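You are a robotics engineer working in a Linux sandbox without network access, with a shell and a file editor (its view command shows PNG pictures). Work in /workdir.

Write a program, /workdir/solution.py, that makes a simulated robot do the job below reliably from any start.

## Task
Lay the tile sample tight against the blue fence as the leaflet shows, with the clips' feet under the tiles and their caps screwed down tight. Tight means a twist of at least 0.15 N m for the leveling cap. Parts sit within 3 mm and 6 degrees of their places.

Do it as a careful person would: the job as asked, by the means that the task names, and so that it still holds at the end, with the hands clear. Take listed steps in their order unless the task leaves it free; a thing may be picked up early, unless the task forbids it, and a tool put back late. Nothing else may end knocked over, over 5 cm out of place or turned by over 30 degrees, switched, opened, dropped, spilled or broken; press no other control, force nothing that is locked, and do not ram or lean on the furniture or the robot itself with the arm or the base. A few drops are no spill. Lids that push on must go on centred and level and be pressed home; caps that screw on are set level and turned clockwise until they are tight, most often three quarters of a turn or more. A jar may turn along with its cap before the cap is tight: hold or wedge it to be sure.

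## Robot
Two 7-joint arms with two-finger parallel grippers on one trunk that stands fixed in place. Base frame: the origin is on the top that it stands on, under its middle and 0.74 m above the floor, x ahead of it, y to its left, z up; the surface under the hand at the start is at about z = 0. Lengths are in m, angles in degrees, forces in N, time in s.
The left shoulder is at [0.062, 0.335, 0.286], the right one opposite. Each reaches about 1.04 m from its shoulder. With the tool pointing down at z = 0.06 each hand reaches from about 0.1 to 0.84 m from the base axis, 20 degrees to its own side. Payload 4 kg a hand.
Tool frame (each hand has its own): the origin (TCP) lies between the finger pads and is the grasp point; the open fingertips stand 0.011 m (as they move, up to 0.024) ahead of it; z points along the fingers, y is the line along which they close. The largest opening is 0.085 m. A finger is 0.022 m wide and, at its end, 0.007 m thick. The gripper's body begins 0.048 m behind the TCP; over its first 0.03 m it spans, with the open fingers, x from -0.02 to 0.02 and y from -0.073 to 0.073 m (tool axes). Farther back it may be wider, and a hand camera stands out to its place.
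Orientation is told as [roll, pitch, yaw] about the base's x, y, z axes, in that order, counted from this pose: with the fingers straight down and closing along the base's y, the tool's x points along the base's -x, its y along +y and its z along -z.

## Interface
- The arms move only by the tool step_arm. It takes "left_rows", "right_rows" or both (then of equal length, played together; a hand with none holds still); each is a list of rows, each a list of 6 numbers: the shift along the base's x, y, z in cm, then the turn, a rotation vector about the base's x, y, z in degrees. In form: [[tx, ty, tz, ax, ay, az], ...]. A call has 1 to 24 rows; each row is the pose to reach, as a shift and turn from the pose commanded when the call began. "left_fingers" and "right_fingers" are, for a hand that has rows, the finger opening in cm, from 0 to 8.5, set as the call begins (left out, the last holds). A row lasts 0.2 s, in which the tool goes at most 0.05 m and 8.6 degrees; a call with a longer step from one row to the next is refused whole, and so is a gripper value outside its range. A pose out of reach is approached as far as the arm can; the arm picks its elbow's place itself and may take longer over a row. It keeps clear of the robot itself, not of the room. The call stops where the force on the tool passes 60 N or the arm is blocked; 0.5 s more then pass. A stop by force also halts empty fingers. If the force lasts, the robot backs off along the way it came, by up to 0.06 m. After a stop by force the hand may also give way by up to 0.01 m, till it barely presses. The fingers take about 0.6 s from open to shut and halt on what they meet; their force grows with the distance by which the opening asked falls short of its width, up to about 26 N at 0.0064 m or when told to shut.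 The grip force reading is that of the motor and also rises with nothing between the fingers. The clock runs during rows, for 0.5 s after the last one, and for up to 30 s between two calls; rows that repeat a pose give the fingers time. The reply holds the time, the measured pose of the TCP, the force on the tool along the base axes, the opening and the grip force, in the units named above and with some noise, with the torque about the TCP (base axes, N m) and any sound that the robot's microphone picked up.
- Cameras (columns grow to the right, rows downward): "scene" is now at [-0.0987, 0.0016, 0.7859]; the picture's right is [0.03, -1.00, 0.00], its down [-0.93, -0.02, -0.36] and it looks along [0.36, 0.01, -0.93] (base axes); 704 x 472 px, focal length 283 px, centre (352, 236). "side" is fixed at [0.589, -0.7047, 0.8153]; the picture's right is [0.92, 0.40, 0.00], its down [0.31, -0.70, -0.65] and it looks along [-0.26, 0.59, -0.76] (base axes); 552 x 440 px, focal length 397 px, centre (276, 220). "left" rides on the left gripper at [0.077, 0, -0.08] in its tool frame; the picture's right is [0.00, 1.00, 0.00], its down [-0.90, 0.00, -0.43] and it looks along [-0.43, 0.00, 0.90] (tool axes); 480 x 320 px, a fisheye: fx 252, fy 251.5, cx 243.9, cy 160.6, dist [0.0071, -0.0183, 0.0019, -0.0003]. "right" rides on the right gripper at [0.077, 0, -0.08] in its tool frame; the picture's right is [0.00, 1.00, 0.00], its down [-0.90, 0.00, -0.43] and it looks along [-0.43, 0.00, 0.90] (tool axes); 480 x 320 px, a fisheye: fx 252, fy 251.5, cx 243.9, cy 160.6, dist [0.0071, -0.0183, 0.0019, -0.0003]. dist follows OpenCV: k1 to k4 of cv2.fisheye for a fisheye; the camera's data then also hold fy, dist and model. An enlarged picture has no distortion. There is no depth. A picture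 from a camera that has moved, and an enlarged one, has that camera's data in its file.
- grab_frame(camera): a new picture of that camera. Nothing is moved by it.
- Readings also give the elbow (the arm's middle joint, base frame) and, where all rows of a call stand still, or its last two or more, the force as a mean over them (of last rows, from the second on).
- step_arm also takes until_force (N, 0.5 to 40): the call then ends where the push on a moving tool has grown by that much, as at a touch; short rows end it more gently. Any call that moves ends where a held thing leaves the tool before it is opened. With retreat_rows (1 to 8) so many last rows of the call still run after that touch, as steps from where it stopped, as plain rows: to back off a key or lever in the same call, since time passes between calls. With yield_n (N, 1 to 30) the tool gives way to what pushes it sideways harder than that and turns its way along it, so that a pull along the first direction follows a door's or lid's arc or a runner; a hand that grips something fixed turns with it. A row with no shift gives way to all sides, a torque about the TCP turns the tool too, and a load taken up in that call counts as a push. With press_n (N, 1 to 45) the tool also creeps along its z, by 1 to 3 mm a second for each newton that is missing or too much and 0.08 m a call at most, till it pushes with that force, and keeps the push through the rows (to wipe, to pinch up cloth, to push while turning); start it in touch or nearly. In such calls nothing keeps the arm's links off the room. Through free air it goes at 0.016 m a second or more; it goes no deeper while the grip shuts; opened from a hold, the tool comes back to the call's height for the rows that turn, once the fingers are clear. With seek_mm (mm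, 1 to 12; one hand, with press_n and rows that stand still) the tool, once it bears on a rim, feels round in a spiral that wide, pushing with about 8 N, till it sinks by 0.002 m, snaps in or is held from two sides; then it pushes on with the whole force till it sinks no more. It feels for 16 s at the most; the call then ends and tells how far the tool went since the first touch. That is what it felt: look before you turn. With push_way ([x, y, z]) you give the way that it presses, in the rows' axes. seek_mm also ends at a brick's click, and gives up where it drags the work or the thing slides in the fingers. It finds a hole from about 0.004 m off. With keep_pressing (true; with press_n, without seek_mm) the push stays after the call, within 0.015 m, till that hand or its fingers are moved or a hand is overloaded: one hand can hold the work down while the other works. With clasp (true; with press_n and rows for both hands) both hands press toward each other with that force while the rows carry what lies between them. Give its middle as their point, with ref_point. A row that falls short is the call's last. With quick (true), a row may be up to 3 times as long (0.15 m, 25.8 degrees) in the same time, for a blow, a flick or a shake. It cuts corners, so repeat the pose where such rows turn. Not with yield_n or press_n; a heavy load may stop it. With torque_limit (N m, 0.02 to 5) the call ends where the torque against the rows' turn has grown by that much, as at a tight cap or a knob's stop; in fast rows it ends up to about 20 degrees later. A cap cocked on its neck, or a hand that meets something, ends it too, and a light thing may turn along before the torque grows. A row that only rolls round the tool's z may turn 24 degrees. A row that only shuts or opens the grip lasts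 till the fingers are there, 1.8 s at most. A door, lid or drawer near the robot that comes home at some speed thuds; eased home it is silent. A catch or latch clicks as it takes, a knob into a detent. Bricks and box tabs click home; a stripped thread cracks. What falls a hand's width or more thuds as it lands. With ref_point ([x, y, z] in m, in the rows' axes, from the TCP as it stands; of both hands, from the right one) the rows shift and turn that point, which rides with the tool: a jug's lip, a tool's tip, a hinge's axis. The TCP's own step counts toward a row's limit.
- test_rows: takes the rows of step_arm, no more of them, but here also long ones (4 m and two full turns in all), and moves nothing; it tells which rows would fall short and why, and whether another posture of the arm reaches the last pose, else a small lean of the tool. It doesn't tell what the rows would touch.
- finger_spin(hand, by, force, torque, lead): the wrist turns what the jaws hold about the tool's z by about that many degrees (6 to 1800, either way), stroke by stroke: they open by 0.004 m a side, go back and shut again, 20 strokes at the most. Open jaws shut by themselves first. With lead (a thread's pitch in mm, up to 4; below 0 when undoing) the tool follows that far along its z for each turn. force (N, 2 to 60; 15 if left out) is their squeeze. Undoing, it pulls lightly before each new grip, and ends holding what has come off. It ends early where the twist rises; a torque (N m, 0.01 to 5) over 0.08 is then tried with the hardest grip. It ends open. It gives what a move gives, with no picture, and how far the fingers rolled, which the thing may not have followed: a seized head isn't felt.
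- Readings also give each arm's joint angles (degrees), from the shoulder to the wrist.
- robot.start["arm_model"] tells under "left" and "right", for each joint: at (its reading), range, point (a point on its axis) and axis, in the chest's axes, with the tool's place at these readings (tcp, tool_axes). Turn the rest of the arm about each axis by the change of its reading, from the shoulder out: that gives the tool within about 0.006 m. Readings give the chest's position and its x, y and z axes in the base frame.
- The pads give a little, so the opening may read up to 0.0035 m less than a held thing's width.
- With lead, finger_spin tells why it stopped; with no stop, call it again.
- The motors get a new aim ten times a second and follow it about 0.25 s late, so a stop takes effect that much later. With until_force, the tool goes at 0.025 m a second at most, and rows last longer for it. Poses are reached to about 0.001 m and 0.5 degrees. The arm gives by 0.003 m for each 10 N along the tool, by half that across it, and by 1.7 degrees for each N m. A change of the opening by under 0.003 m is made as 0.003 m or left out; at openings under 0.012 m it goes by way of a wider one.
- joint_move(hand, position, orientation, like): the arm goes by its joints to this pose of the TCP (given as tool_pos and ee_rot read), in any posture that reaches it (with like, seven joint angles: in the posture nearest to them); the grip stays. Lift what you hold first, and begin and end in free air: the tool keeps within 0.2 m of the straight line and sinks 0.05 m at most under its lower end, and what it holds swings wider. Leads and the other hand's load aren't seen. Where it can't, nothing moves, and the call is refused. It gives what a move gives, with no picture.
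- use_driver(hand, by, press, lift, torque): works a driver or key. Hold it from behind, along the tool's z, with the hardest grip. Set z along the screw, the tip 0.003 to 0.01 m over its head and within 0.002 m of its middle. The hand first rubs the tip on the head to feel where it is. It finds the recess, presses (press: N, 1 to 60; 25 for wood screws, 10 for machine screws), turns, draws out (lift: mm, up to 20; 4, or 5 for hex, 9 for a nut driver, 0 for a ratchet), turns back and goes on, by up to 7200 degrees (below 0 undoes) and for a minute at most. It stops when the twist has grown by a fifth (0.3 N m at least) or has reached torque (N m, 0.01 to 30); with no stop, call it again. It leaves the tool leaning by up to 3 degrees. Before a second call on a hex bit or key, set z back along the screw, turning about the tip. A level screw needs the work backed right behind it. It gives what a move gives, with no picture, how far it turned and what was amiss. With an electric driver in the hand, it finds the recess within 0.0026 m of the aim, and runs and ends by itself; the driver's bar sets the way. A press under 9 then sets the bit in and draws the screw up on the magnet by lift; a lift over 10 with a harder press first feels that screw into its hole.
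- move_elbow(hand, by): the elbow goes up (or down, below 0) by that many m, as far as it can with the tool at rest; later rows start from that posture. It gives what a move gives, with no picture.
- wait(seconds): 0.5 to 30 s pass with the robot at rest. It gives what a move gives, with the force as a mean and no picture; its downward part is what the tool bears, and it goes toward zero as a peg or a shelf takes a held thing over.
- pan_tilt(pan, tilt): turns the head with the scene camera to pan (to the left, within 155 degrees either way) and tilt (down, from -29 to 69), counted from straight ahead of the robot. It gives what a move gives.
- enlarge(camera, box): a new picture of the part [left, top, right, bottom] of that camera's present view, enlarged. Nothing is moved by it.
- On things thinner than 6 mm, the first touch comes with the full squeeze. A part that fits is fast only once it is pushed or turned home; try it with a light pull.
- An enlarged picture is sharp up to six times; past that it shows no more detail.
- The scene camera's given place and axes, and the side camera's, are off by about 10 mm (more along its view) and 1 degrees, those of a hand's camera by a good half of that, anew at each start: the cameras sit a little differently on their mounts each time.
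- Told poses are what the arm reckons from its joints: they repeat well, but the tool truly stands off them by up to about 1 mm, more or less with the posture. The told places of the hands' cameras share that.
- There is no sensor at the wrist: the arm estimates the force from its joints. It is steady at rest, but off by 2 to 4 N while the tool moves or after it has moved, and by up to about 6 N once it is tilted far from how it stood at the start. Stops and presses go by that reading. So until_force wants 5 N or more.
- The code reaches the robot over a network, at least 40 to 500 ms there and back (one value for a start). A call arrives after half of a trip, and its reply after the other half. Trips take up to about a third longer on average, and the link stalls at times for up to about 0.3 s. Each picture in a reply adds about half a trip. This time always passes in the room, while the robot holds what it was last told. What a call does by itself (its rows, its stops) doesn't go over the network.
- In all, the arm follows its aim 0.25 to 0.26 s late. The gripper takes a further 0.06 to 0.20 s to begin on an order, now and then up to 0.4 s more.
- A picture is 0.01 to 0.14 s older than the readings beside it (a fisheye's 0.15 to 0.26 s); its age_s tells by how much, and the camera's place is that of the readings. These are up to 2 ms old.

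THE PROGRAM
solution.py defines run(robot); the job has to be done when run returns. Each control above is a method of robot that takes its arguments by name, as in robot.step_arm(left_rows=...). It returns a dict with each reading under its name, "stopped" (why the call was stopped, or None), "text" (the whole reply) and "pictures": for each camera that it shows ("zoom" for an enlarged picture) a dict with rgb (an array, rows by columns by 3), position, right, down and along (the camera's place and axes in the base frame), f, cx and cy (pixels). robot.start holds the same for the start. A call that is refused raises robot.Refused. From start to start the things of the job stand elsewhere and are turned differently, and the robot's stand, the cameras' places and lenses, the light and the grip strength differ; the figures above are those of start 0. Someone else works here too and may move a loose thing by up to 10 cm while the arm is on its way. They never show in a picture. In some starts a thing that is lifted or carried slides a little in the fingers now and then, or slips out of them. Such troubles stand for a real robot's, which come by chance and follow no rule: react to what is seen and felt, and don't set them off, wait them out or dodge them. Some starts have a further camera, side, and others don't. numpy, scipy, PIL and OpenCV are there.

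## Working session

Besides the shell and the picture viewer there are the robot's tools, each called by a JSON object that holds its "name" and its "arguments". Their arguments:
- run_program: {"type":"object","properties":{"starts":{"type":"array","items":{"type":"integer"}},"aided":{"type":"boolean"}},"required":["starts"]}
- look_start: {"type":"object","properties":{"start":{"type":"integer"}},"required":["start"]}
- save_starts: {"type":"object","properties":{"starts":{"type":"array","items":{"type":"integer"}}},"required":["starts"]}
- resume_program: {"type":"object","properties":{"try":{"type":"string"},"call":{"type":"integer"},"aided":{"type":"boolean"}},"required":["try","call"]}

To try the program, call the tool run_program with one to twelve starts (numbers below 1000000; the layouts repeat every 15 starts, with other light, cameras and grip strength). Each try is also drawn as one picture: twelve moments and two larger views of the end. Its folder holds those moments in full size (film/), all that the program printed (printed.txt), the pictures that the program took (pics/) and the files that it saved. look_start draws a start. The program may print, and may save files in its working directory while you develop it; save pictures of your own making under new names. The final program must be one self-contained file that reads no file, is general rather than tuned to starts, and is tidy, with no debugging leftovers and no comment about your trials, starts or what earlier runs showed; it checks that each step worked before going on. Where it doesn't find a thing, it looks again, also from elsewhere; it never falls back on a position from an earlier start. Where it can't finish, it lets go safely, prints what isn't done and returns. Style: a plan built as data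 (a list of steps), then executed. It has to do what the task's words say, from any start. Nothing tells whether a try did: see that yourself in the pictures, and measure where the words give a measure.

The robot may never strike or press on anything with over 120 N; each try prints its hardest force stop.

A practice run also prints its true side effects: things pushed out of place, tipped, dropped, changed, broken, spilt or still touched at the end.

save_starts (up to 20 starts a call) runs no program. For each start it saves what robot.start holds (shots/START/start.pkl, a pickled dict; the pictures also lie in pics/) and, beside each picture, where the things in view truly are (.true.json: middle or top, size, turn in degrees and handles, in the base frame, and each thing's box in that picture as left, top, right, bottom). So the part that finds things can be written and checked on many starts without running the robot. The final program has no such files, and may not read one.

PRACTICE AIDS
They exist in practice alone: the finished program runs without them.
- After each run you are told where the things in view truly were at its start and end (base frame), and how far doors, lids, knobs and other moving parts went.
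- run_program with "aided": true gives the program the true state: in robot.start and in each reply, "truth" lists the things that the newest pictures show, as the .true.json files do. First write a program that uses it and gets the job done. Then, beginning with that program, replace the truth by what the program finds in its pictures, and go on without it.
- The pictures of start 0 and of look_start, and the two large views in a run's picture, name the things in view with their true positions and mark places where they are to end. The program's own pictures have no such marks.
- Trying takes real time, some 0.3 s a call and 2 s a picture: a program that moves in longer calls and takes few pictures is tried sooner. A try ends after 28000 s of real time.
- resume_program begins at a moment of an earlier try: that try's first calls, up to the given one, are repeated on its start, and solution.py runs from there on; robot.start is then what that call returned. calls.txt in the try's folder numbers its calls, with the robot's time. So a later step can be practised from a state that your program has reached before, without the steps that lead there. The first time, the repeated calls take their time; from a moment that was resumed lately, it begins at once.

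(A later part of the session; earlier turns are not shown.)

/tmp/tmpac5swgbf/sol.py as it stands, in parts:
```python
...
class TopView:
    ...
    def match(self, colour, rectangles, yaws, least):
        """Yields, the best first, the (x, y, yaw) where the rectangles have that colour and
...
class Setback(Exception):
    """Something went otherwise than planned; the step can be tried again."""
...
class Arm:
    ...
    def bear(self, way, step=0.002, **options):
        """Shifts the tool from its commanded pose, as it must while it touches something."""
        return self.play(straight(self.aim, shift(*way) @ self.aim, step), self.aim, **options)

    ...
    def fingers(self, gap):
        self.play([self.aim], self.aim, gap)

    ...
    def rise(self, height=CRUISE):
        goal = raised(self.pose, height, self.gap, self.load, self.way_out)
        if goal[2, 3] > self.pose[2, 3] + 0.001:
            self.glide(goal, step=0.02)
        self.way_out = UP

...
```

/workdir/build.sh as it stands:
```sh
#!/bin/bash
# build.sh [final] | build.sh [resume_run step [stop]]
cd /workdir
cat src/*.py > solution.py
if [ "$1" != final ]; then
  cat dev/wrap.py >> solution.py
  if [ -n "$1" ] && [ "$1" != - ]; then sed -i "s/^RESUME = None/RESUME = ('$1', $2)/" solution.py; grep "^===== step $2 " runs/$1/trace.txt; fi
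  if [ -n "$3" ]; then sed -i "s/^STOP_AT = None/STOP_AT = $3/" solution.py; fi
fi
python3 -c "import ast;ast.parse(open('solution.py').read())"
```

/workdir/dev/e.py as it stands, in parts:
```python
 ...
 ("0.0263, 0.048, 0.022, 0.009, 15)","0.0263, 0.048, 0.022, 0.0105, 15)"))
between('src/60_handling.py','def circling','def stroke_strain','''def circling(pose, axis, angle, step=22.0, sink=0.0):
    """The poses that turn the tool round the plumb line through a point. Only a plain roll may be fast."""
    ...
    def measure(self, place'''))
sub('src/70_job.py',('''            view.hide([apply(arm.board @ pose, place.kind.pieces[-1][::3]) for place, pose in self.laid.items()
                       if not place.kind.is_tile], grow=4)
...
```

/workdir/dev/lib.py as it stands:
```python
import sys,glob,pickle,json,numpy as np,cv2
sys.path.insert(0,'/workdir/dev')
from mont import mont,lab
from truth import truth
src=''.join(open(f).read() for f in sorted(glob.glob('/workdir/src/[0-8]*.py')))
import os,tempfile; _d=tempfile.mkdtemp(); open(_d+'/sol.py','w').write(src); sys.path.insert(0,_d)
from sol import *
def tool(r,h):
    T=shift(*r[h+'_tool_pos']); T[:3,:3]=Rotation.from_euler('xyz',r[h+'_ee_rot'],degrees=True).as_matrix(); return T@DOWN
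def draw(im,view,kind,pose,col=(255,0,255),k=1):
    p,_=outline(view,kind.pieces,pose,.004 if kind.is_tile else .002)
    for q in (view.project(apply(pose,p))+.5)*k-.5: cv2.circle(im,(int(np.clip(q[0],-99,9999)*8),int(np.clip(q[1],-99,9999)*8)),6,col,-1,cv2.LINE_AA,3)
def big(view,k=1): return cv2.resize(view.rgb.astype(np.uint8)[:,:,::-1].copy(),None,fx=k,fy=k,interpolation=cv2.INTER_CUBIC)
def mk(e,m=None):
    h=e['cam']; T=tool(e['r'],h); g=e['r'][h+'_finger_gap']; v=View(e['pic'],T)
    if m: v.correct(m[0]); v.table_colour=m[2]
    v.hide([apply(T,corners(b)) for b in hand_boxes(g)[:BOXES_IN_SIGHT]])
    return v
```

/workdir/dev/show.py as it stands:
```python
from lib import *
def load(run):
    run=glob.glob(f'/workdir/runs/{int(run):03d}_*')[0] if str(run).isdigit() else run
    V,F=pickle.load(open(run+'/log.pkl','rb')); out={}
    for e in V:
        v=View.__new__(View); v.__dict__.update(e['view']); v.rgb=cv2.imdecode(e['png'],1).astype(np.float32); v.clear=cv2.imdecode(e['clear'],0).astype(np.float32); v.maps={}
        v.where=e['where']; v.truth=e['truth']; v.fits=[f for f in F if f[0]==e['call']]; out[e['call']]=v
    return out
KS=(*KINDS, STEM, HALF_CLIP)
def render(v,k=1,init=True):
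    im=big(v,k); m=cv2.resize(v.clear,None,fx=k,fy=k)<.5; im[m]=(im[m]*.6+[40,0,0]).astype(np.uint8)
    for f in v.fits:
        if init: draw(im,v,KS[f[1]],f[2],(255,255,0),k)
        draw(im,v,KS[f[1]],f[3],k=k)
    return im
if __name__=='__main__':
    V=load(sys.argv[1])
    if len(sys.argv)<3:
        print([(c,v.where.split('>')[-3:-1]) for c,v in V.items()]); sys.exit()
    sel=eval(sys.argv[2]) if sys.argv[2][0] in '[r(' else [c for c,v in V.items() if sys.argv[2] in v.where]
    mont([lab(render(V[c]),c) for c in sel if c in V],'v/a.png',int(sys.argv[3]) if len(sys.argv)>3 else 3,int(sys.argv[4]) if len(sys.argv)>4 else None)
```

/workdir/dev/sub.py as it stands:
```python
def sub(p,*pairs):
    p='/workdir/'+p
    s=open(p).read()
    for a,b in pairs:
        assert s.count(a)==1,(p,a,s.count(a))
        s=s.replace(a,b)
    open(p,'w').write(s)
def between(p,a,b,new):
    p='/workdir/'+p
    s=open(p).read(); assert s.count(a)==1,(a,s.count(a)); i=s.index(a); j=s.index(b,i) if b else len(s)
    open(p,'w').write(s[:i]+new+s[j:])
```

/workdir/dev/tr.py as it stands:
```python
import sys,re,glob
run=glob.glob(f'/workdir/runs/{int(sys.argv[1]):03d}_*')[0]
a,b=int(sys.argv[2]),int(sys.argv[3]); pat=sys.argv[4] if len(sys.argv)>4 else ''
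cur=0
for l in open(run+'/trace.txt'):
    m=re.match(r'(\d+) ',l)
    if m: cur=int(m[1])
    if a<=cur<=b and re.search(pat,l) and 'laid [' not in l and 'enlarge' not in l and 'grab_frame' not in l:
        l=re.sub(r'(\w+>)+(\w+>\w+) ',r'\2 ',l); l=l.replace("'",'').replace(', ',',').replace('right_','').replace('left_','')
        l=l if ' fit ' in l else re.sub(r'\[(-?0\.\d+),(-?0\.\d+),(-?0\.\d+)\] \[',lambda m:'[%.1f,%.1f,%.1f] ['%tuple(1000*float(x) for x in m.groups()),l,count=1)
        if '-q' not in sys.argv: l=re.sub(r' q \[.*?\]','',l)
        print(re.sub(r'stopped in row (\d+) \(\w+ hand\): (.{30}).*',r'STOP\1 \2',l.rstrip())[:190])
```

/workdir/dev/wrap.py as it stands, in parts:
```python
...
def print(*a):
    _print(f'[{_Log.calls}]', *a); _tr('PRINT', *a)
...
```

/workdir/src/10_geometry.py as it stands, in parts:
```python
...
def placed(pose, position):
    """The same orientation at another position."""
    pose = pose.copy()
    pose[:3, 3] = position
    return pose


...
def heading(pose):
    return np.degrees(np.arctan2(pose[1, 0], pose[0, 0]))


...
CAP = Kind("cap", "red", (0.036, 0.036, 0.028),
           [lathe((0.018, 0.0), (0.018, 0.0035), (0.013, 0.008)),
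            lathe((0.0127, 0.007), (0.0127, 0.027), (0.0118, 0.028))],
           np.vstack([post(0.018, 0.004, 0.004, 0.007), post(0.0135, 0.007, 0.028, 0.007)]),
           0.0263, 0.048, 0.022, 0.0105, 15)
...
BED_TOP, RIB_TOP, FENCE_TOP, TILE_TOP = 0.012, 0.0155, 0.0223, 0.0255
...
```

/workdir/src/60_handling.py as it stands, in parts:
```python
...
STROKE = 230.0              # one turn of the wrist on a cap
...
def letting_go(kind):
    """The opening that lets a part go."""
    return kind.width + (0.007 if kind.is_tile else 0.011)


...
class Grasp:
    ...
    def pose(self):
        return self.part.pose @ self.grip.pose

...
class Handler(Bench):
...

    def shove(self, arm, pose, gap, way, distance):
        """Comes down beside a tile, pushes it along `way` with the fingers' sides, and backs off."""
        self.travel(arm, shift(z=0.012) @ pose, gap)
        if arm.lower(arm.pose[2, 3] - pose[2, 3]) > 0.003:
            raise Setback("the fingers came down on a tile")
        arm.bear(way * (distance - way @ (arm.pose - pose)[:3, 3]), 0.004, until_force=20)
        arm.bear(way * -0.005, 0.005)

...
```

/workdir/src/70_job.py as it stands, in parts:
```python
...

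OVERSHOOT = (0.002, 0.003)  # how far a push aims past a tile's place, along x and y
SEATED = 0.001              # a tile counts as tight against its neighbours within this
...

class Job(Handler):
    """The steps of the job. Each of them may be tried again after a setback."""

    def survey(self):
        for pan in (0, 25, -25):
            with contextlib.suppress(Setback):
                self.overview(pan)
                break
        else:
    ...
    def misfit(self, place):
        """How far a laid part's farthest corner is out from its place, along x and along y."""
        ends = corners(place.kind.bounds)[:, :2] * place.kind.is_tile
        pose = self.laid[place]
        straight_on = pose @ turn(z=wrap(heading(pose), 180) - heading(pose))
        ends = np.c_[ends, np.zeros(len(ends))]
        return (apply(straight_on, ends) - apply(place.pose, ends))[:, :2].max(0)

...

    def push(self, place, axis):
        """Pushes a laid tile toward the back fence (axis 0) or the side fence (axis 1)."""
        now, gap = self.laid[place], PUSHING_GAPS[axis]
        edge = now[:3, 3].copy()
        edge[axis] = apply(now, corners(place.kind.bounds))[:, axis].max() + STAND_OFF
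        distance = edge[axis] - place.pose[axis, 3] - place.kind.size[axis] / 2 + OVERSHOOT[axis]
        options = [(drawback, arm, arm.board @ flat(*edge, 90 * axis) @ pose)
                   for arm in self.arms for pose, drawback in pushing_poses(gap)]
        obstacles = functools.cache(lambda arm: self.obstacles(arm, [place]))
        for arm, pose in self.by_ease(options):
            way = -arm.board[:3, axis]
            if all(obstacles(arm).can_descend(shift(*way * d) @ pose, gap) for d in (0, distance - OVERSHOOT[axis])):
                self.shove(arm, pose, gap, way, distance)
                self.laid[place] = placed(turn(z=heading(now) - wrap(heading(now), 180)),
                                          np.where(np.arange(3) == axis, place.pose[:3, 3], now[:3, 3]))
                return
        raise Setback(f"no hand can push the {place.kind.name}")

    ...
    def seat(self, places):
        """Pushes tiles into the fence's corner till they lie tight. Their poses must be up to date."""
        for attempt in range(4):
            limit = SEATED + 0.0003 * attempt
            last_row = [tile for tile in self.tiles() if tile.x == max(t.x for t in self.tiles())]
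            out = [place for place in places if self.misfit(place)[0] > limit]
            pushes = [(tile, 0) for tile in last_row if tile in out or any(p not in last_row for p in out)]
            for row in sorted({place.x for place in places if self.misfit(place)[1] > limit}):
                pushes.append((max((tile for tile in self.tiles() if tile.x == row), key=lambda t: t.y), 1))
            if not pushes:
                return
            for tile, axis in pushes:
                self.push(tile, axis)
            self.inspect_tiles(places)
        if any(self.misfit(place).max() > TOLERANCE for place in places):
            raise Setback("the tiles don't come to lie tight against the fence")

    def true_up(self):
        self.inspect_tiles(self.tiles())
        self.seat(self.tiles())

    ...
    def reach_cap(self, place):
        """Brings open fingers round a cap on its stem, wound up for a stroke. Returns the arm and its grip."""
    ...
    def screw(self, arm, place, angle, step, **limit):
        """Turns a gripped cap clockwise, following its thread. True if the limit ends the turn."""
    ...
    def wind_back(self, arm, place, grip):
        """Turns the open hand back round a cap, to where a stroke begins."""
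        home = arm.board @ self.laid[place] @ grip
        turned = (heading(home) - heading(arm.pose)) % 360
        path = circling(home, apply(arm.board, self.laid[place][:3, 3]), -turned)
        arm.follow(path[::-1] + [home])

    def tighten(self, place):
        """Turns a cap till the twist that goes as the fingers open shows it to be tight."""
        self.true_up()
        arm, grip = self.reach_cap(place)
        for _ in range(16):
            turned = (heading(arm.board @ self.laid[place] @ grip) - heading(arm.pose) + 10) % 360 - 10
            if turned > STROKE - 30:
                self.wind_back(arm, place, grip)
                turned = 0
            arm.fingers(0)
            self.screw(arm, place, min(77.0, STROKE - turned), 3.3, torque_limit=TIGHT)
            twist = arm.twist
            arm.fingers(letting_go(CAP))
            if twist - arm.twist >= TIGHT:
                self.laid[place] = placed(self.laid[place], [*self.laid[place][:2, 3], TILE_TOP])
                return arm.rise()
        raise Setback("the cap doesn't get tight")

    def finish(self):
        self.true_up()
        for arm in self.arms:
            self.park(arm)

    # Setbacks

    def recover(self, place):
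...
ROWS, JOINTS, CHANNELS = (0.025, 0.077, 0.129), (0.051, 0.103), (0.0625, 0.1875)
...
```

```bash
cd /workdir && python3 - <<'EOF'
import sys; sys.path.insert(0,'dev')
from sub import *
between('src/70_job.py','    def tighten(self, place):','    def finish(self):','''    def tighten(self, place):
        """Turns a cap till the twist that goes as the fingers open shows it to be tight."""
        self.true_up()
        arm, grip = self.reach_cap(place)
        twists = [0.0] * 5
        for _ in range(45):
            turned = (heading(arm.board @ self.laid[place] @ grip) - heading(arm.pose) + 10) % 360 - 10
            if turned > STROKE - 30:
                self.wind_back(arm, place, grip)
                turned = 0
            arm.fingers(0)
            if twists[-1] < SNUG:
                self.screw(arm, place, min(60.0, STROKE - turned), 2.5, torque_limit=TIGHT)
            # A stop by torque lets the hand spring back, so the last turn is always a plain one.
            self.screw(arm, place, 2.0 if twists[-1] > SURELY_TIGHT else 3.0, 1.5)
            held = arm.twist
            arm.fingers(letting_go(CAP))
            twists.append(held - arm.twist)
            if min(twists[-2:]) > SURELY_TIGHT or min(twists[-5:]) > TIGHT:
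                print("twists", np.round(twists[5:], 2).tolist())
                self.laid[place] = placed(self.laid[place], [*self.laid[place][:2, 3], TILE_TOP])
                return arm.rise()
        raise Setback("the cap doesn't get tight")

''')
between('src/70_job.py','OVERSHOOT = (0.002','class Job','''GENTLE, FIRM = 0.0025, 0.007        # how far a push aims past the place of a loose and of a clamped tile
SEATED = 0.001                      # a tile counts as tight against the fence within this
JOINT_PLAY = 0.0004                 # and within this much more for each joint between
TOLERANCE = 0.0025
NEARLY_DOWN = TILE_TOP + 0.003      # caps are run down to here before any is tightened
SNUG, TIGHT, SURELY_TIGHT = 0.10, 0.15, 0.21        # N m, as the arm feels them


''')
sub('src/70_job.py',
('''        distance = edge[axis] - place.pose[axis, 3] - place.kind.size[axis] / 2 + OVERSHOOT[axis]
''','''        distance = edge[axis] - place.pose[axis, 3] - place.kind.size[axis] / 2
        overshoot = FIRM if any(other.kind is CAP for other in self.laid) else GENTLE
'''),
('for d in (0, distance - OVERSHOOT[axis])):\n                self.shove(arm, pose, gap, way, distance)','for d in (0, distance)):\n                self.shove(arm, pose, gap, way, distance + overshoot, overshoot + 0.003)'),
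('out = [place for place in places if self.misfit(place)[0] > limit]','out = [place for place in places if self.misfit(place)[0] > limit + JOINT_PLAY * ROWS.index(place.x)]'),
)
sub('src/60_handling.py',
('def shove(self, arm, pose, gap, way, distance):','def shove(self, arm, pose, gap, way, distance, back=0.005):'),
('0.004, until_force=20)\n        arm.bear(way * -0.005, 0.005)','0.003, until_force=22)\n        arm.bear(way * -back, 0.005)'))
EOF
./build.sh 022_start0 14
```

```text
===== step 14 screw a cap tight call 481 t 833 real 434
```

{"name": "resume_program", "arguments": {"try": "022_start0", "call": 481, "aided": true}}

```text
start 0: the program ran to its end; ended at 1242 s after 252 calls; force stops 0; side effects: none; picture: runs/025_start0/film.png
truly, at the start (base frame, m): short green floor tile middle [0.076, 0.124, 0.005], turned -131.0 degrees; short green floor tile middle [0.235, 0.364, 0.005], turned -106.0 degrees; short green floor tile middle [0.362, 0.198, 0.005], turned -61.0 degrees; short green floor tile middle [0.378, 0.373, 0.005], turned -70.0 degrees; long cream floor tile middle [0.493, 0.304, 0.005], turned -97.0 degrees; leveling clip middle [0.07, -0.129, 0.023], turned 156.0 degrees; leveling clip middle [0.216, -0.241, 0.023], turned -148.0 degrees; leveling clip middle [0.333, -0.413, 0.023], turned -95.0 degrees; leveling clip middle [0.337, -0.501, 0.023], turned -113.0 degrees; leveling cap middle [0.331, -0.273, 0.014], turned -64.0 degrees; leveling cap middle [0.25, -0.322, 0.014], turned 96.0 degrees; leveling cap middle [0.358, -0.362, 0.014], turned -165.0 degrees; leveling cap middle [0.433, -0.493, 0.014], turned 101.0 degrees; tile leaflet middle [0.561, -0.084, 0.133], turned -86.0 degrees
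truly, at the end (base frame, m): short green floor tile middle [0.257, 0.013, 0.02], turned -90.0 degrees; short green floor tile middle [0.257, -0.112, 0.02], turned 90.0 degrees; short green floor tile middle [0.363, -0.112, 0.02], turned -90.0 degrees; short green floor tile middle [0.363, 0.013, 0.02], turned 90.0 degrees; long cream floor tile middle [0.311, -0.05, 0.02], turned 90.0 degrees; leveling clip middle [0.337, 0.012, 0.036], turned -91.0 degrees; leveling clip middle [0.284, 0.013, 0.036], turned -93.0 degrees; leveling clip middle [0.284, -0.113, 0.036], turned -91.0 degrees; leveling clip middle [0.337, -0.113, 0.036], turned -91.0 degrees; leveling cap middle [0.284, 0.013, 0.039], turned 126.0 degrees; leveling cap middle [0.284, -0.113, 0.039], turned 128.0 degrees; leveling cap middle [0.337, -0.113, 0.039], turned 34.0 degrees; leveling cap middle [0.337, 0.012, 0.039], turned -60.0 degrees
[542] twists [0.02, 0.0, 0.05, 0.03, 0.05, 0.15, 0.12, 0.05, 0.21, 0.24]
[594] twists [0.08, 0.04, -0.04, 0.01, 0.05, 0.11, 0.19, 0.21, 0.21]
[645] twists [0.04, 0.02, 0.02, 0.08, 0.09, 0.02, 0.25, 0.29]
[713] twists [0.05, 0.03, -0.01, -0.01, 0.07, 0.15, 0.14, 0.15, 0.22, 0.17, 0.1, 0.08, 0.25, 0.29]
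[733] The sample is laid and its caps are tight.
calls 733 sim 1241.8 real 865
```

```bash
cd /workdir && python3 dev/tr.py 25 660 733 | grep -v " fit " | cut -c1-170; grep -E "laid \[" runs/025_start0/trace.txt | cut -c1-700
```

```text
660 1128s L travel>follow 9 {fingers: 3.73} [282.9,-113.0,94.2] [-0.1,0.0,-125.0] F [-1.3,-3.2,-2.6] Tz 0.14 g 0.0379
662 1129s L glide>follow 2  [283.5,-113.5,84.1] [-0.1,0.0,-125.1] F [-1.8,-0.3,-0.6] Tz 0.22 g 0.0379
663 1131s L lower>bear 6 {until_force: 6.0} [283.8,-114.0,60.9] [-0.1,0.0,-125.1] F [-1.0,0.1,-0.5] Tz 0.06 g 0.0379
664 1132s L tighten>fingers 1 {fingers: 0} [283.6,-114.0,61.2] [-0.1,0.0,-125.1] F [-1.2,0.0,-0.3] Tz 0.06 g 0.0267
665 1137s L tighten>screw 24 {torque_limit: 0.15} [283.5,-113.2,60.9] [0.0,-0.2,175.2] F [-3.8,0.3,0.0] Tz -0.03 g 0.0267
666 1138s L tighten>screw 2  [283.4,-113.2,60.8] [-0.1,0.0,172.2] F [-4.7,0.8,-1.7] Tz -0.04 g 0.0267
667 1140s L tighten>fingers 1 {fingers: 3.73} [284.3,-114.4,60.7] [-0.1,0.0,172.2] F [-1.0,-0.7,-0.9] Tz -0.09 g 0.0379
668 1141s L tighten>fingers 1 {fingers: 0} [284.2,-114.2,60.9] [-0.1,0.1,172.2] F [-0.9,-0.5,-0.3] Tz -0.13 g 0.0272
669 1144s L tighten>screw 24 {torque_limit: 0.15} [284.1,-113.7,60.6] [0.0,0.2,142.7] F [-1.8,-1.2,1.4] Tz 0.01 g 0.0267 STOP13 the torque grew by the amount 
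670 1145s L tighten>screw 2  [284.1,-113.6,60.6] [0.1,0.2,139.8] F [-1.8,0.1,0.7] Tz 0.07 g 0.0267
671 1146s L tighten>fingers 1 {fingers: 3.73} [284.1,-113.6,60.5] [0.1,0.2,139.8] F [-1.7,-0.2,0.7] Tz 0.04 g 0.0368
672 1148s L tighten>fingers 1 {fingers: 0} [284.1,-113.5,60.5] [0.1,0.2,139.8] F [-1.9,0.1,0.9] Tz 0.07 g 0.0267
673 1153s L tighten>screw 24 {torque_limit: 0.15} [283.8,-113.6,60.1] [0.1,0.1,79.7] F [-3.2,0.1,0.4] Tz 0.01 g 0.0267
674 1154s L tighten>screw 2  [283.8,-113.5,60.1] [-0.1,0.1,76.6] F [-2.4,-0.8,0.0] Tz 0.03 g 0.0267
675 1155s L tighten>fingers 1 {fingers: 3.73} [284.1,-113.9,60.1] [0.0,0.1,76.6] F [-1.0,-3.3,0.2] Tz 0.04 g 0.0379
676 1157s L tighten>fingers 1 {fingers: 0} [284.1,-113.9,60.2] [0.0,0.1,76.6] F [-0.9,-3.3,0.3] Tz 0.06 g 0.0267
677 1162s L tighten>screw 24 {torque_limit: 0.15} [283.5,-113.9,59.8] [0.3,-0.1,16.6] F [-2.6,0.7,0.2] Tz -0.07 g 0.0267
678 1163s L tighten>screw 2  [283.4,-113.7,59.8] [0.1,0.0,13.7] F [-2.8,0.3,0.1] Tz 0.01 g 0.0267
679 1164s L tighten>fingers 1 {fingers: 3.73} [283.7,-115.0,59.9] [0.1,0.0,13.7] F [-3.4,-1.7,-0.4] Tz 0.02 g 0.0377
680 1169s L wind_back>follow 13  [282.9,-113.5,59.1] [-0.1,-0.1,-125.1] F [-1.5,-1.0,0.9] Tz -0.03 g 0.0377
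681 1170s L tighten>fingers 1 {fingers: 0} [283.0,-113.4,59.2] [-0.1,-0.1,-125.2] F [-1.6,-1.0,1.1] Tz -0.03 g 0.0267
682 1177s L tighten>screw 24 {torque_limit: 0.15} [283.3,-113.3,59.3] [-0.3,-0.1,174.9] F [-1.0,1.3,-1.8] Tz 0.01 g 0.0267
683 1178s L tighten>screw 2  [283.3,-113.3,59.3] [-0.2,-0.1,172.2] F [-0.7,1.1,-0.3] Tz 0.03 g 0.0267
684 1179s L tighten>fingers 1 {fingers: 3.73} [283.6,-114.0,59.2] [-0.2,-0.1,172.2] F [-0.3,-2.1,-1.4] Tz -0.04 g 0.0368
685 1181s L tighten>fingers 1 {fingers: 0} [283.5,-113.4,59.2] [-0.3,-0.1,172.2] F [-0.7,-1.4,-0.6] Tz -0.04 g 0.0267
686 1184s L tighten>screw 24 {torque_limit: 0.15} [283.5,-113.1,59.1] [-0.2,-0.1,154.2] F [-0.6,0.0,0.3] Tz -0.07 g 0.0267 STOP8 the torque grew by the amount 
687 1184s L tighten>screw 2  [283.5,-113.0,59.1] [-0.1,-0.1,151.5] F [-2.6,0.2,-0.6] Tz 0.18 g 0.0267
688 1186s L tighten>fingers 1 {fingers: 3.73} [283.6,-113.1,59.1] [-0.2,-0.1,151.4] F [-1.8,-0.2,-1.2] Tz 0.03 g 0.0379
689 1187s L tighten>fingers 1 {fingers: 0} [283.6,-113.0,59.2] [-0.1,0.0,151.4] F [-1.8,-0.3,-1.0] Tz 0.05 g 0.0267
690 1188s L tighten>screw 2  [283.6,-113.0,59.2] [-0.1,0.0,148.6] F [-2.0,-0.9,-3.3] Tz 0.13 g 0.0267
691 1189s L tighten>fingers 1 {fingers: 3.73} [283.5,-113.0,59.1] [-0.1,0.0,148.6] F [-2.2,-1.1,-3.3] Tz -0.01 g 0.0379
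692 1190s L tighten>fingers 1 {fingers: 0} [283.6,-112.9,59.2] [-0.1,0.0,148.6] F [-2.2,-1.0,-3.1] Tz 0.01 g 0.0267
693 1191s L tighten>screw 2  [283.6,-112.9,59.2] [-0.1,0.0,145.8] F [-1.0,-1.7,-1.1] Tz 0.17 g 0.0267
694 1192s L tighten>fingers 1 {fingers: 3.73} [283.6,-112.9,59.2] [-0.1,0.0,145.2] F [-0.9,-1.8,-1.1] Tz 0.02 g 0.0379
695 1194s L tighten>fingers 1 {fingers: 0} [283.6,-112.9,59.2] [-0.1,0.0,145.3] F [-0.8,-1.6,-0.9] Tz 0.02 g 0.0267
696 1195s L tighten>screw 2  [283.4,-112.5,59.1] [-0.2,-0.1,142.5] F [-1.4,-0.5,-0.1] Tz 0.24 g 0.0267
697 1196s L tighten>fingers 1 {fingers: 3.73} [283.6,-112.9,59.1] [-0.2,0.0,142.5] F [-1.6,-1.6,-0.9] Tz 0.02 g 0.0377
698 1197s L tighten>fingers 1 {fingers: 0} [283.7,-112.7,59.2] [-0.2,-0.1,142.5] F [-1.4,-1.4,-0.8] Tz 0.02 g 0.0267
699 1198s L tighten>screw 2  [283.4,-112.5,59.2] [-0.2,-0.1,140.7] F [-1.8,-0.9,-1.3] Tz 0.15 g 0.0265
700 1199s L tighten>fingers 1 {fingers: 3.73} [283.5,-112.6,59.2] [-0.2,-0.1,140.2] F [-1.6,-1.6,-1.4] Tz -0.02 g 0.0377
701 1200s L tighten>fingers 1 {fingers: 0} [283.5,-112.6,59.2] [-0.2,-0.1,140.2] F [-1.4,-1.4,-1.1] Tz -0.01 g 0.0265
702 1201s L tighten>screw 2  [283.5,-112.5,59.2] [-0.2,-0.1,137.5] F [-1.8,0.9,0.3] Tz 0.14 g 0.0265
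703 1202s L tighten>fingers 1 {fingers: 3.73} [283.5,-112.9,59.2] [-0.2,-0.1,137.5] F [-1.2,-1.5,-1.2] Tz 0.04 g 0.0372
704 1204s L tighten>fingers 1 {fingers: 0} [283.7,-112.7,59.4] [-0.2,-0.1,137.5] F [-1.1,-1.2,-0.4] Tz 0.07 g 0.0265
705 1205s L tighten>screw 2  [283.6,-112.6,59.4] [-0.2,-0.1,134.6] F [-2.7,-0.9,-1.3] Tz 0.11 g 0.026
706 1206s L tighten>fingers 1 {fingers: 3.73} [283.5,-112.7,59.3] [-0.2,-0.1,134.6] F [-2.9,-1.5,-1.5] Tz 0.03 g 0.0372
707 1207s L tighten>fingers 1 {fingers: 0} [283.6,-112.6,59.3] [-0.2,-0.1,134.6] F [-2.8,-1.2,-1.3] Tz 0.06 g 0.026
708 1208s L tighten>screw 24 {torque_limit: 0.15} [283.6,-112.6,59.3] [-0.2,-0.1,134.1] F [-2.7,-1.4,-1.6] Tz -0.17 g 0.026 STOP2 the torque grew by the amount 
709 1209s L tighten>screw 2  [283.6,-112.6,59.3] [-0.2,-0.1,131.6] F [-2.9,-1.2,-1.9] Tz 0.28 g 0.026
710 1210s L tighten>fingers 1 {fingers: 3.73} [283.6,-112.6,59.3] [-0.2,-0.1,131.6] F [-2.5,-1.2,-2.1] Tz 0.03 g 0.0372
711 1211s L tighten>fingers 1 {fingers: 0} [283.6,-112.6,59.3] [-0.2,-0.1,131.6] F [-2.7,-1.3,-2.1] Tz 0.02 g 0.026
712 1212s L tighten>screw 2  [283.7,-112.6,59.3] [-0.2,0.0,129.7] F [-2.9,-0.7,-2.8] Tz 0.26 g 0.026
713 1213s L tighten>fingers 1 {fingers: 3.73} [283.7,-112.6,59.3] [-0.2,0.0,129.2] F [-2.7,-0.6,-2.7] Tz -0.03 g 0.0372
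PRINT twists [0.05,0.03,-0.01,-0.01,0.07,0.15,0.14,0.15,0.22,0.17,0.1,0.08,0.25,0.29]
714 1215s L glide>follow 3  [283.3,-112.8,95.4] [-0.2,0.0,129.2] F [-3.1,0.1,-2.1] Tz -0.27 g 0.0372
===== step 18 check the sample and clear the hands call 714 t 1215 real 829
716 1217s L travel>follow 9 {fingers: 7.0} [280.1,-49.7,149.4] [0.2,0.0,179.9] F [-3.2,-1.0,-1.4] Tz -0.21 g 0.07
718 1220s L route>mend_posture 0 {hand: left,by: 0.2} [280.2,-49.9,149.5] [0.2,0.0,179.8] F [-2.6,-0.2,-1.2] Tz -0.13 g 0.07
720 1222s L travel>follow 8 {fingers: 7.0} [214.7,12.8,47.0] [-0.2,0.0,-179.7] F [-2.5,-1.3,-1.8] Tz -0.08 g 0.07
721 1223s L lower>bear 4 {until_force: 6.0} [215.4,12.9,34.2] [-0.3,0.0,-179.7] F [-3.4,-0.6,-0.3] Tz 0.12 g 0.07
722 1225s L shove>bear 5 {until_force: 22} [221.2,12.9,34.6] [-0.3,-0.7,179.8] F [-18.2,0.4,2.1] Tz -0.08 g 0.0704
723 1226s L shove>bear 2  [219.3,12.7,34.6] [-0.2,0.0,-179.7] F [-2.9,-0.4,-0.4] Tz -0.03 g 0.07
725 1230s L travel>follow 13 {fingers: 7.0} [214.6,-111.7,46.8] [-0.2,0.0,-179.7] F [-0.6,-1.8,0.3] Tz -0.06 g 0.07
726 1231s L lower>bear 4 {until_force: 6.0} [214.6,-112.0,33.9] [-0.3,0.0,-179.7] F [-0.3,0.2,1.5] Tz 0.09 g 0.07
727 1233s L shove>bear 6 {until_force: 22} [220.9,-112.3,35.2] [-0.3,-0.7,179.9] F [-14.0,-1.4,2.1] Tz 0.02 g 0.07
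728 1234s L shove>bear 2  [220.3,-112.4,34.9] [-0.2,0.0,-179.7] F [-2.1,-2.4,0.2] Tz 0.02 g 0.07
730 1236s L travel>follow 8 {fingers: 7.0} [280.1,-49.7,150.2] [0.1,0.0,179.8] F [-1.7,-0.9,-3.0] Tz -0.02 g 0.07
733 1242s L park>follow 21  [396.8,612.8,340.1] [-0.1,-0.2,-49.9] F [-2.1,-1.6,-0.8] Tz -0.01 g 0.07
PRINT The sample is laid and its caps are tight.
   laid [('gr', [-0.2, -0.3, 0.0], np.float64(-0.3)), ('gr', [-0.0, -0.7, 0.0], np.float64(-0.1)), ('cl', [-0.5, -0.2, 0.0], np.float64(-0.7)), ('cl', [-0.4, -0.1, 0.0], np.float64(0.3)), ('cr', [0.3, -0.5, 0.0], np.float64(-0.0)), ('cl', [1.2, -0.1, 0.0], np.float64(-0.2)), ('cl', [1.1, 0.2, 0.0], np.float64(-0.4)), ('gr', [0.9, -0.2, 0.0], np.float64(-0.0)), ('gr', [0.8, -0.8, 0.0], np.float64(-0.2)), ('ca', [-0.5, -0.1, 0.0], np.float64(0.0)), ('ca', [-0.6, 0.0, 1.5], np.float64(0.0)), ('ca', [1.1, -0.1, 1.6], np.float64(0.0)), ('ca', [1.6, 0.5, 1.8], np.float64(0.0))] loose [('cr', [0.475, 0.155])]
   laid [('gr', [-0.2, 0.3, 0.0], np.float64(0.0)), ('gr', [-0.4, -0.3, 0.0], np.float64(-0.1)), ('cl', [-0.5, -0.2, 0.0], np.float64(-0.7)), ('cl', [-0.4, -0.1, 0.0], np.float64(0.3)), ('cr', [0.2, -0.2, 0.0], np.float64(-0.0)), ('cl', [1.2, -0.1, 0.0], np.float64(-0.2)), ('cl', [1.1, 0.2, 0.0], np.float64(-0.4)), ('gr', [1.4, -0.0, 0.0], np.float64(0.1)), ('gr', [1.2, -0.4, 0.0], np.float64(0.1)), ('ca', [-0.5, -0.1, 0.0], np.float64(0.0)), ('ca', [0.1, 1.2, 0.0], np.float64(0.0)), ('ca', [1.1, -0.1, 1.6], np.float64(0.0)), ('ca', [1.6, 0.5, 1.8], np.float64(0.0))] loose [('cr', [0.475, 0.155])]
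   laid [('gr', [0.1, -0.1, 0.0], np.float64(-0.0)), ('gr', [-0.0, -0.7, 0.0], np.float64(-0.0)), ('cl', [-0.5, -0.2, 0.0], np.float64(-0.7)), ('cl', [-0.4, -0.1, 0.0], np.float64(0.3)), ('cr', [0.5, -0.6, 0.0], np.float64(0.0)), ('cl', [1.2, -0.1, 0.0], np.float64(-0.2)), ('cl', [1.1, 0.2, 0.0], np.float64(-0.4)), ('gr', [1.6, -0.3, 0.0], np.float64(0.3)), ('gr', [1.4, -0.8, 0.0], np.float64(0.1)), ('ca', [-0.5, -0.1, 0.0], np.float64(0.0)), ('ca', [0.1, 1.2, 0.0], np.float64(0.0)), ('ca', [0.9, 0.3, 0.0], np.float64(0.0)), ('ca', [1.6, 0.5, 1.8], np.float64(0.0))] loose [('cr', [0.475, 0.155])]
   laid [('gr', [-0.2, 0.0, 0.0], np.float64(0.1)), ('gr', [-0.2, -0.5, 0.0], np.float64(-0.0)), ('cl', [-0.5, -0.2, 0.0], np.float64(-0.7)), ('cl', [-0.4, -0.1, 0.0], np.float64(0.3)), ('cr', [0.3, -0.3, 0.0], np.float64(-0.0)), ('cl', [1.2, -0.1, 0.0], np.float64(-0.2)), ('cl', [1.1, 0.2, 0.0], np.float64(-0.4)), ('gr', [1.9, -0.0, 0.0], np.float64(-0.1)), ('gr', [1.2, -0.4, 0.0], np.float64(0.1)), ('ca', [-0.5, -0.1, 0.0], np.float64(0.0)), ('ca', [0.1, 1.2, 0.0], np.float64(0.0)), ('ca', [0.9, 0.3, 0.0], np.float64(0.0)), ('ca', [1.2, 1.5, 0.0], np.float64(0.0))] loose [('cr', [0.475, 0.155])]
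   laid [('gr', [-0.0, 0.1, 0.0], np.float64(-0.1)), ('gr', [-0.2, -0.6, 0.0], np.float64(0.1)), ('cl', [-0.5, -0.2, 0.0], np.float64(-0.7)), ('cl', [-0.4, -0.1, 0.0], np.float64(0.3)), ('cr', [0.1, -0.2, 0.0], np.float64(-0.1)), ('cl', [1.2, -0.1, 0.0], np.float64(-0.2)), ('cl', [1.1, 0.2, 0.0], np.float64(-0.4)), ('gr', [1.7, -0.1, 0.0], np.float64(0.0)), ('gr', [1.9, -0.5, 0.0], np.float64(-0.0)), ('ca', [-0.5, -0.1, 0.0], np.float64(0.0)), ('ca', [0.1, 1.2, 0.0], np.float64(0.0)), ('ca', [0.9, 0.3, 0.0], np.float64(0.0)), ('ca', [1.2, 1.5, 0.0], np.float64(0.0))] loose [('cr', [0.475, 0.155])]
```

View /workdir/runs/025_start0/film.png

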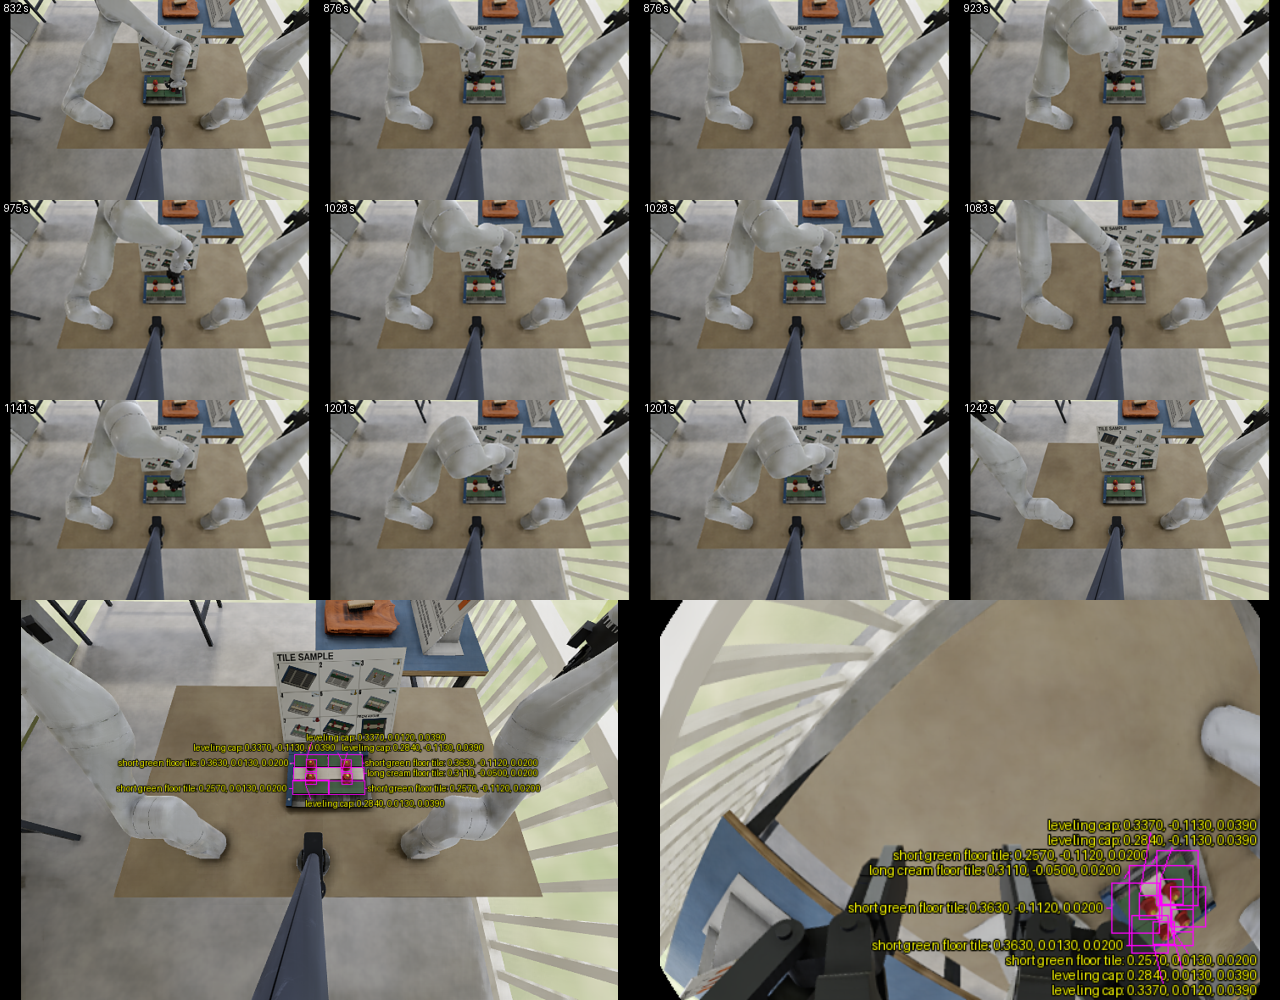

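```bash
cd /workdir/dev && cat > t1.py <<'EOF'
from show import *
V=load(25)
for c,v in V.items():
    C=sorted([t for t in v.truth if 'cap' in t['name']],key=lambda t:(-round(t['centre'][0],2),-t['centre'][1]))
    T=sorted([t for t in v.truth if 'green' in t['name']],key=lambda t:(round(t['centre'][0],2),-t['centre'][1]))
    print(c,v.where.split('>')[-3:-1],[t['yaw'] for t in C],[t['centre'] for t in T[:2]])
print(C[0])
EOF
python3 t1.py; cd ..; python3 - <<'EOF'
import re
tot=0;last=None
for l in open('/workdir/runs/025_start0/trace.txt'):
    m=re.match(r'(\d+) \S+ L (\S+) .*?\] \[\S+ \S+ (\S+)\]',l)
    if m:
        y=float(m[3])
        if 'screw' in m[2] or ('fingers' in m[2] and 'tighten' in m[2]): tot+=(last-y+180)%360-180
        last=y
    if 'twists' in l: print(round(tot,1)); tot=0
EOF
```

```text
485 ['inspect_tiles', 'picture'] [-109.0, -17.0, 77.0, 75.0] [[0.256, 0.013, 0.02], [0.255, -0.112, 0.02]]
498 ['inspect_tiles', 'picture'] [-109.0, -17.0, 80.0, 76.0] [[0.258, 0.013, 0.02], [0.258, -0.112, 0.02]]
502 ['close_view', 'picture'] [-109.0, -17.0, 80.0, 76.0] [[0.258, 0.013, 0.02], [0.258, -0.112, 0.02]]
546 ['inspect_tiles', 'picture'] [-62.0, -17.0, 80.0, 77.0] [[0.258, 0.013, 0.02], [0.258, -0.112, 0.02]]
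555 ['inspect_tiles', 'picture'] [-62.0, -17.0, 80.0, 77.0] [[0.258, 0.013, 0.02], [0.258, -0.112, 0.02]]
558 ['close_view', 'picture'] [-62.0, -17.0, 80.0, 77.0] [[0.258, 0.013, 0.02], [0.258, -0.112, 0.02]]
599 ['inspect_tiles', 'picture'] [-61.0, 34.0, 80.0, 76.0] [[0.258, 0.013, 0.02], [0.258, -0.112, 0.02]]
607 ['inspect_tiles', 'picture'] [-61.0, 34.0, 80.0, 76.0] [[0.258, 0.013, 0.02], [0.258, -0.112, 0.02]]
610 ['close_view', 'picture'] [-61.0, 34.0, 80.0, 76.0] [[0.258, 0.013, 0.02], [0.258, -0.112, 0.02]]
649 ['inspect_tiles', 'picture'] [-61.0, 34.0, 126.0, 76.0] [[0.257, 0.013, 0.02], [0.258, -0.112, 0.02]]
658 ['inspect_tiles', 'picture'] [-61.0, 34.0, 126.0, 76.0] [[0.257, 0.013, 0.02], [0.258, -0.112, 0.02]]
661 ['close_view', 'picture'] [-61.0, 34.0, 126.0, 76.0] [[0.257, 0.013, 0.02], [0.258, -0.112, 0.02]]
717 ['inspect_tiles', 'picture'] [-61.0, 34.0, 126.0, 128.0] [[0.257, 0.013, 0.02], [0.256, -0.112, 0.02]]
731 ['inspect_tiles', 'picture'] [-60.0, 34.0, 126.0, 128.0] [[0.257, 0.013, 0.02], [0.257, -0.112, 0.02]]
{'name': 'leveling cap', 'centre': [0.337, 0.012, 0.039], 'size': [0.036, 0.034, 0.028], 'yaw': -60.0, 'tilt': 0, 'foot_top_z': [0.025, 0.053]}
327.7
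318.2
319.4
326.9
```

```bash
cd /workdir && python3 - <<'EOF'
import sys; sys.path.insert(0,'dev')
from sub import *
between('src/70_job.py','        twists = [0.0] * 5','    def finish(self):','''        twists = [0.0] * 3
        for _ in range(50):
            turned = (heading(arm.board @ self.laid[place] @ grip) - heading(arm.pose) + 10) % 360 - 10
            if turned > STROKE - 30:
                self.wind_back(arm, place, grip)
                turned = 0
            arm.fingers(0)
            if twists[-1] < SNUG and twists[-2] < TIGHT:
                self.screw(arm, place, min(60.0, STROKE - turned), 2.5, torque_limit=TIGHT)
            # A stop by torque lets the hand spring back, so the last turn is always a plain one.
            self.screw(arm, place, 2.0 if twists[-1] > SURELY_TIGHT else 3.0, 1.5)
            held = arm.twist
            arm.fingers(letting_go(CAP))
            twists.append(held - arm.twist)
            # Weak fingers slip round the cap before they reach the full margin.
            slipping = sum(twist > SNUG for twist in twists) > 15 and min(twists[-2:]) > TIGHT
            if min(twists[-2:]) > SURELY_TIGHT or slipping:
                print("twists", np.round(twists[3:], 2).tolist())
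                self.laid[place] = placed(self.laid[place], [*self.laid[place][:2, 3], TILE_TOP])
                return arm.rise()
        raise Setback("the cap doesn't get tight")

''')
sub('src/70_job.py',
('JOINT_PLAY = 0.0004 ','JOINT_PLAY = 0.0003 '),
('    def push(self, place, axis):','    def push(self, place, axis, overshoot):'),
('''        overshoot = FIRM if any(other.kind is CAP for other in self.laid) else GENTLE
''',''),
('''            for tile, axis in pushes:
                self.push(tile, axis)
''','''            clamped = any(place.kind is CAP for place in self.laid)
            for tile, axis in pushes:
                self.push(tile, axis, FIRM + 0.0015 * attempt if clamped else GENTLE)
'''))
EOF
./build.sh
```

```text
(no output)
```

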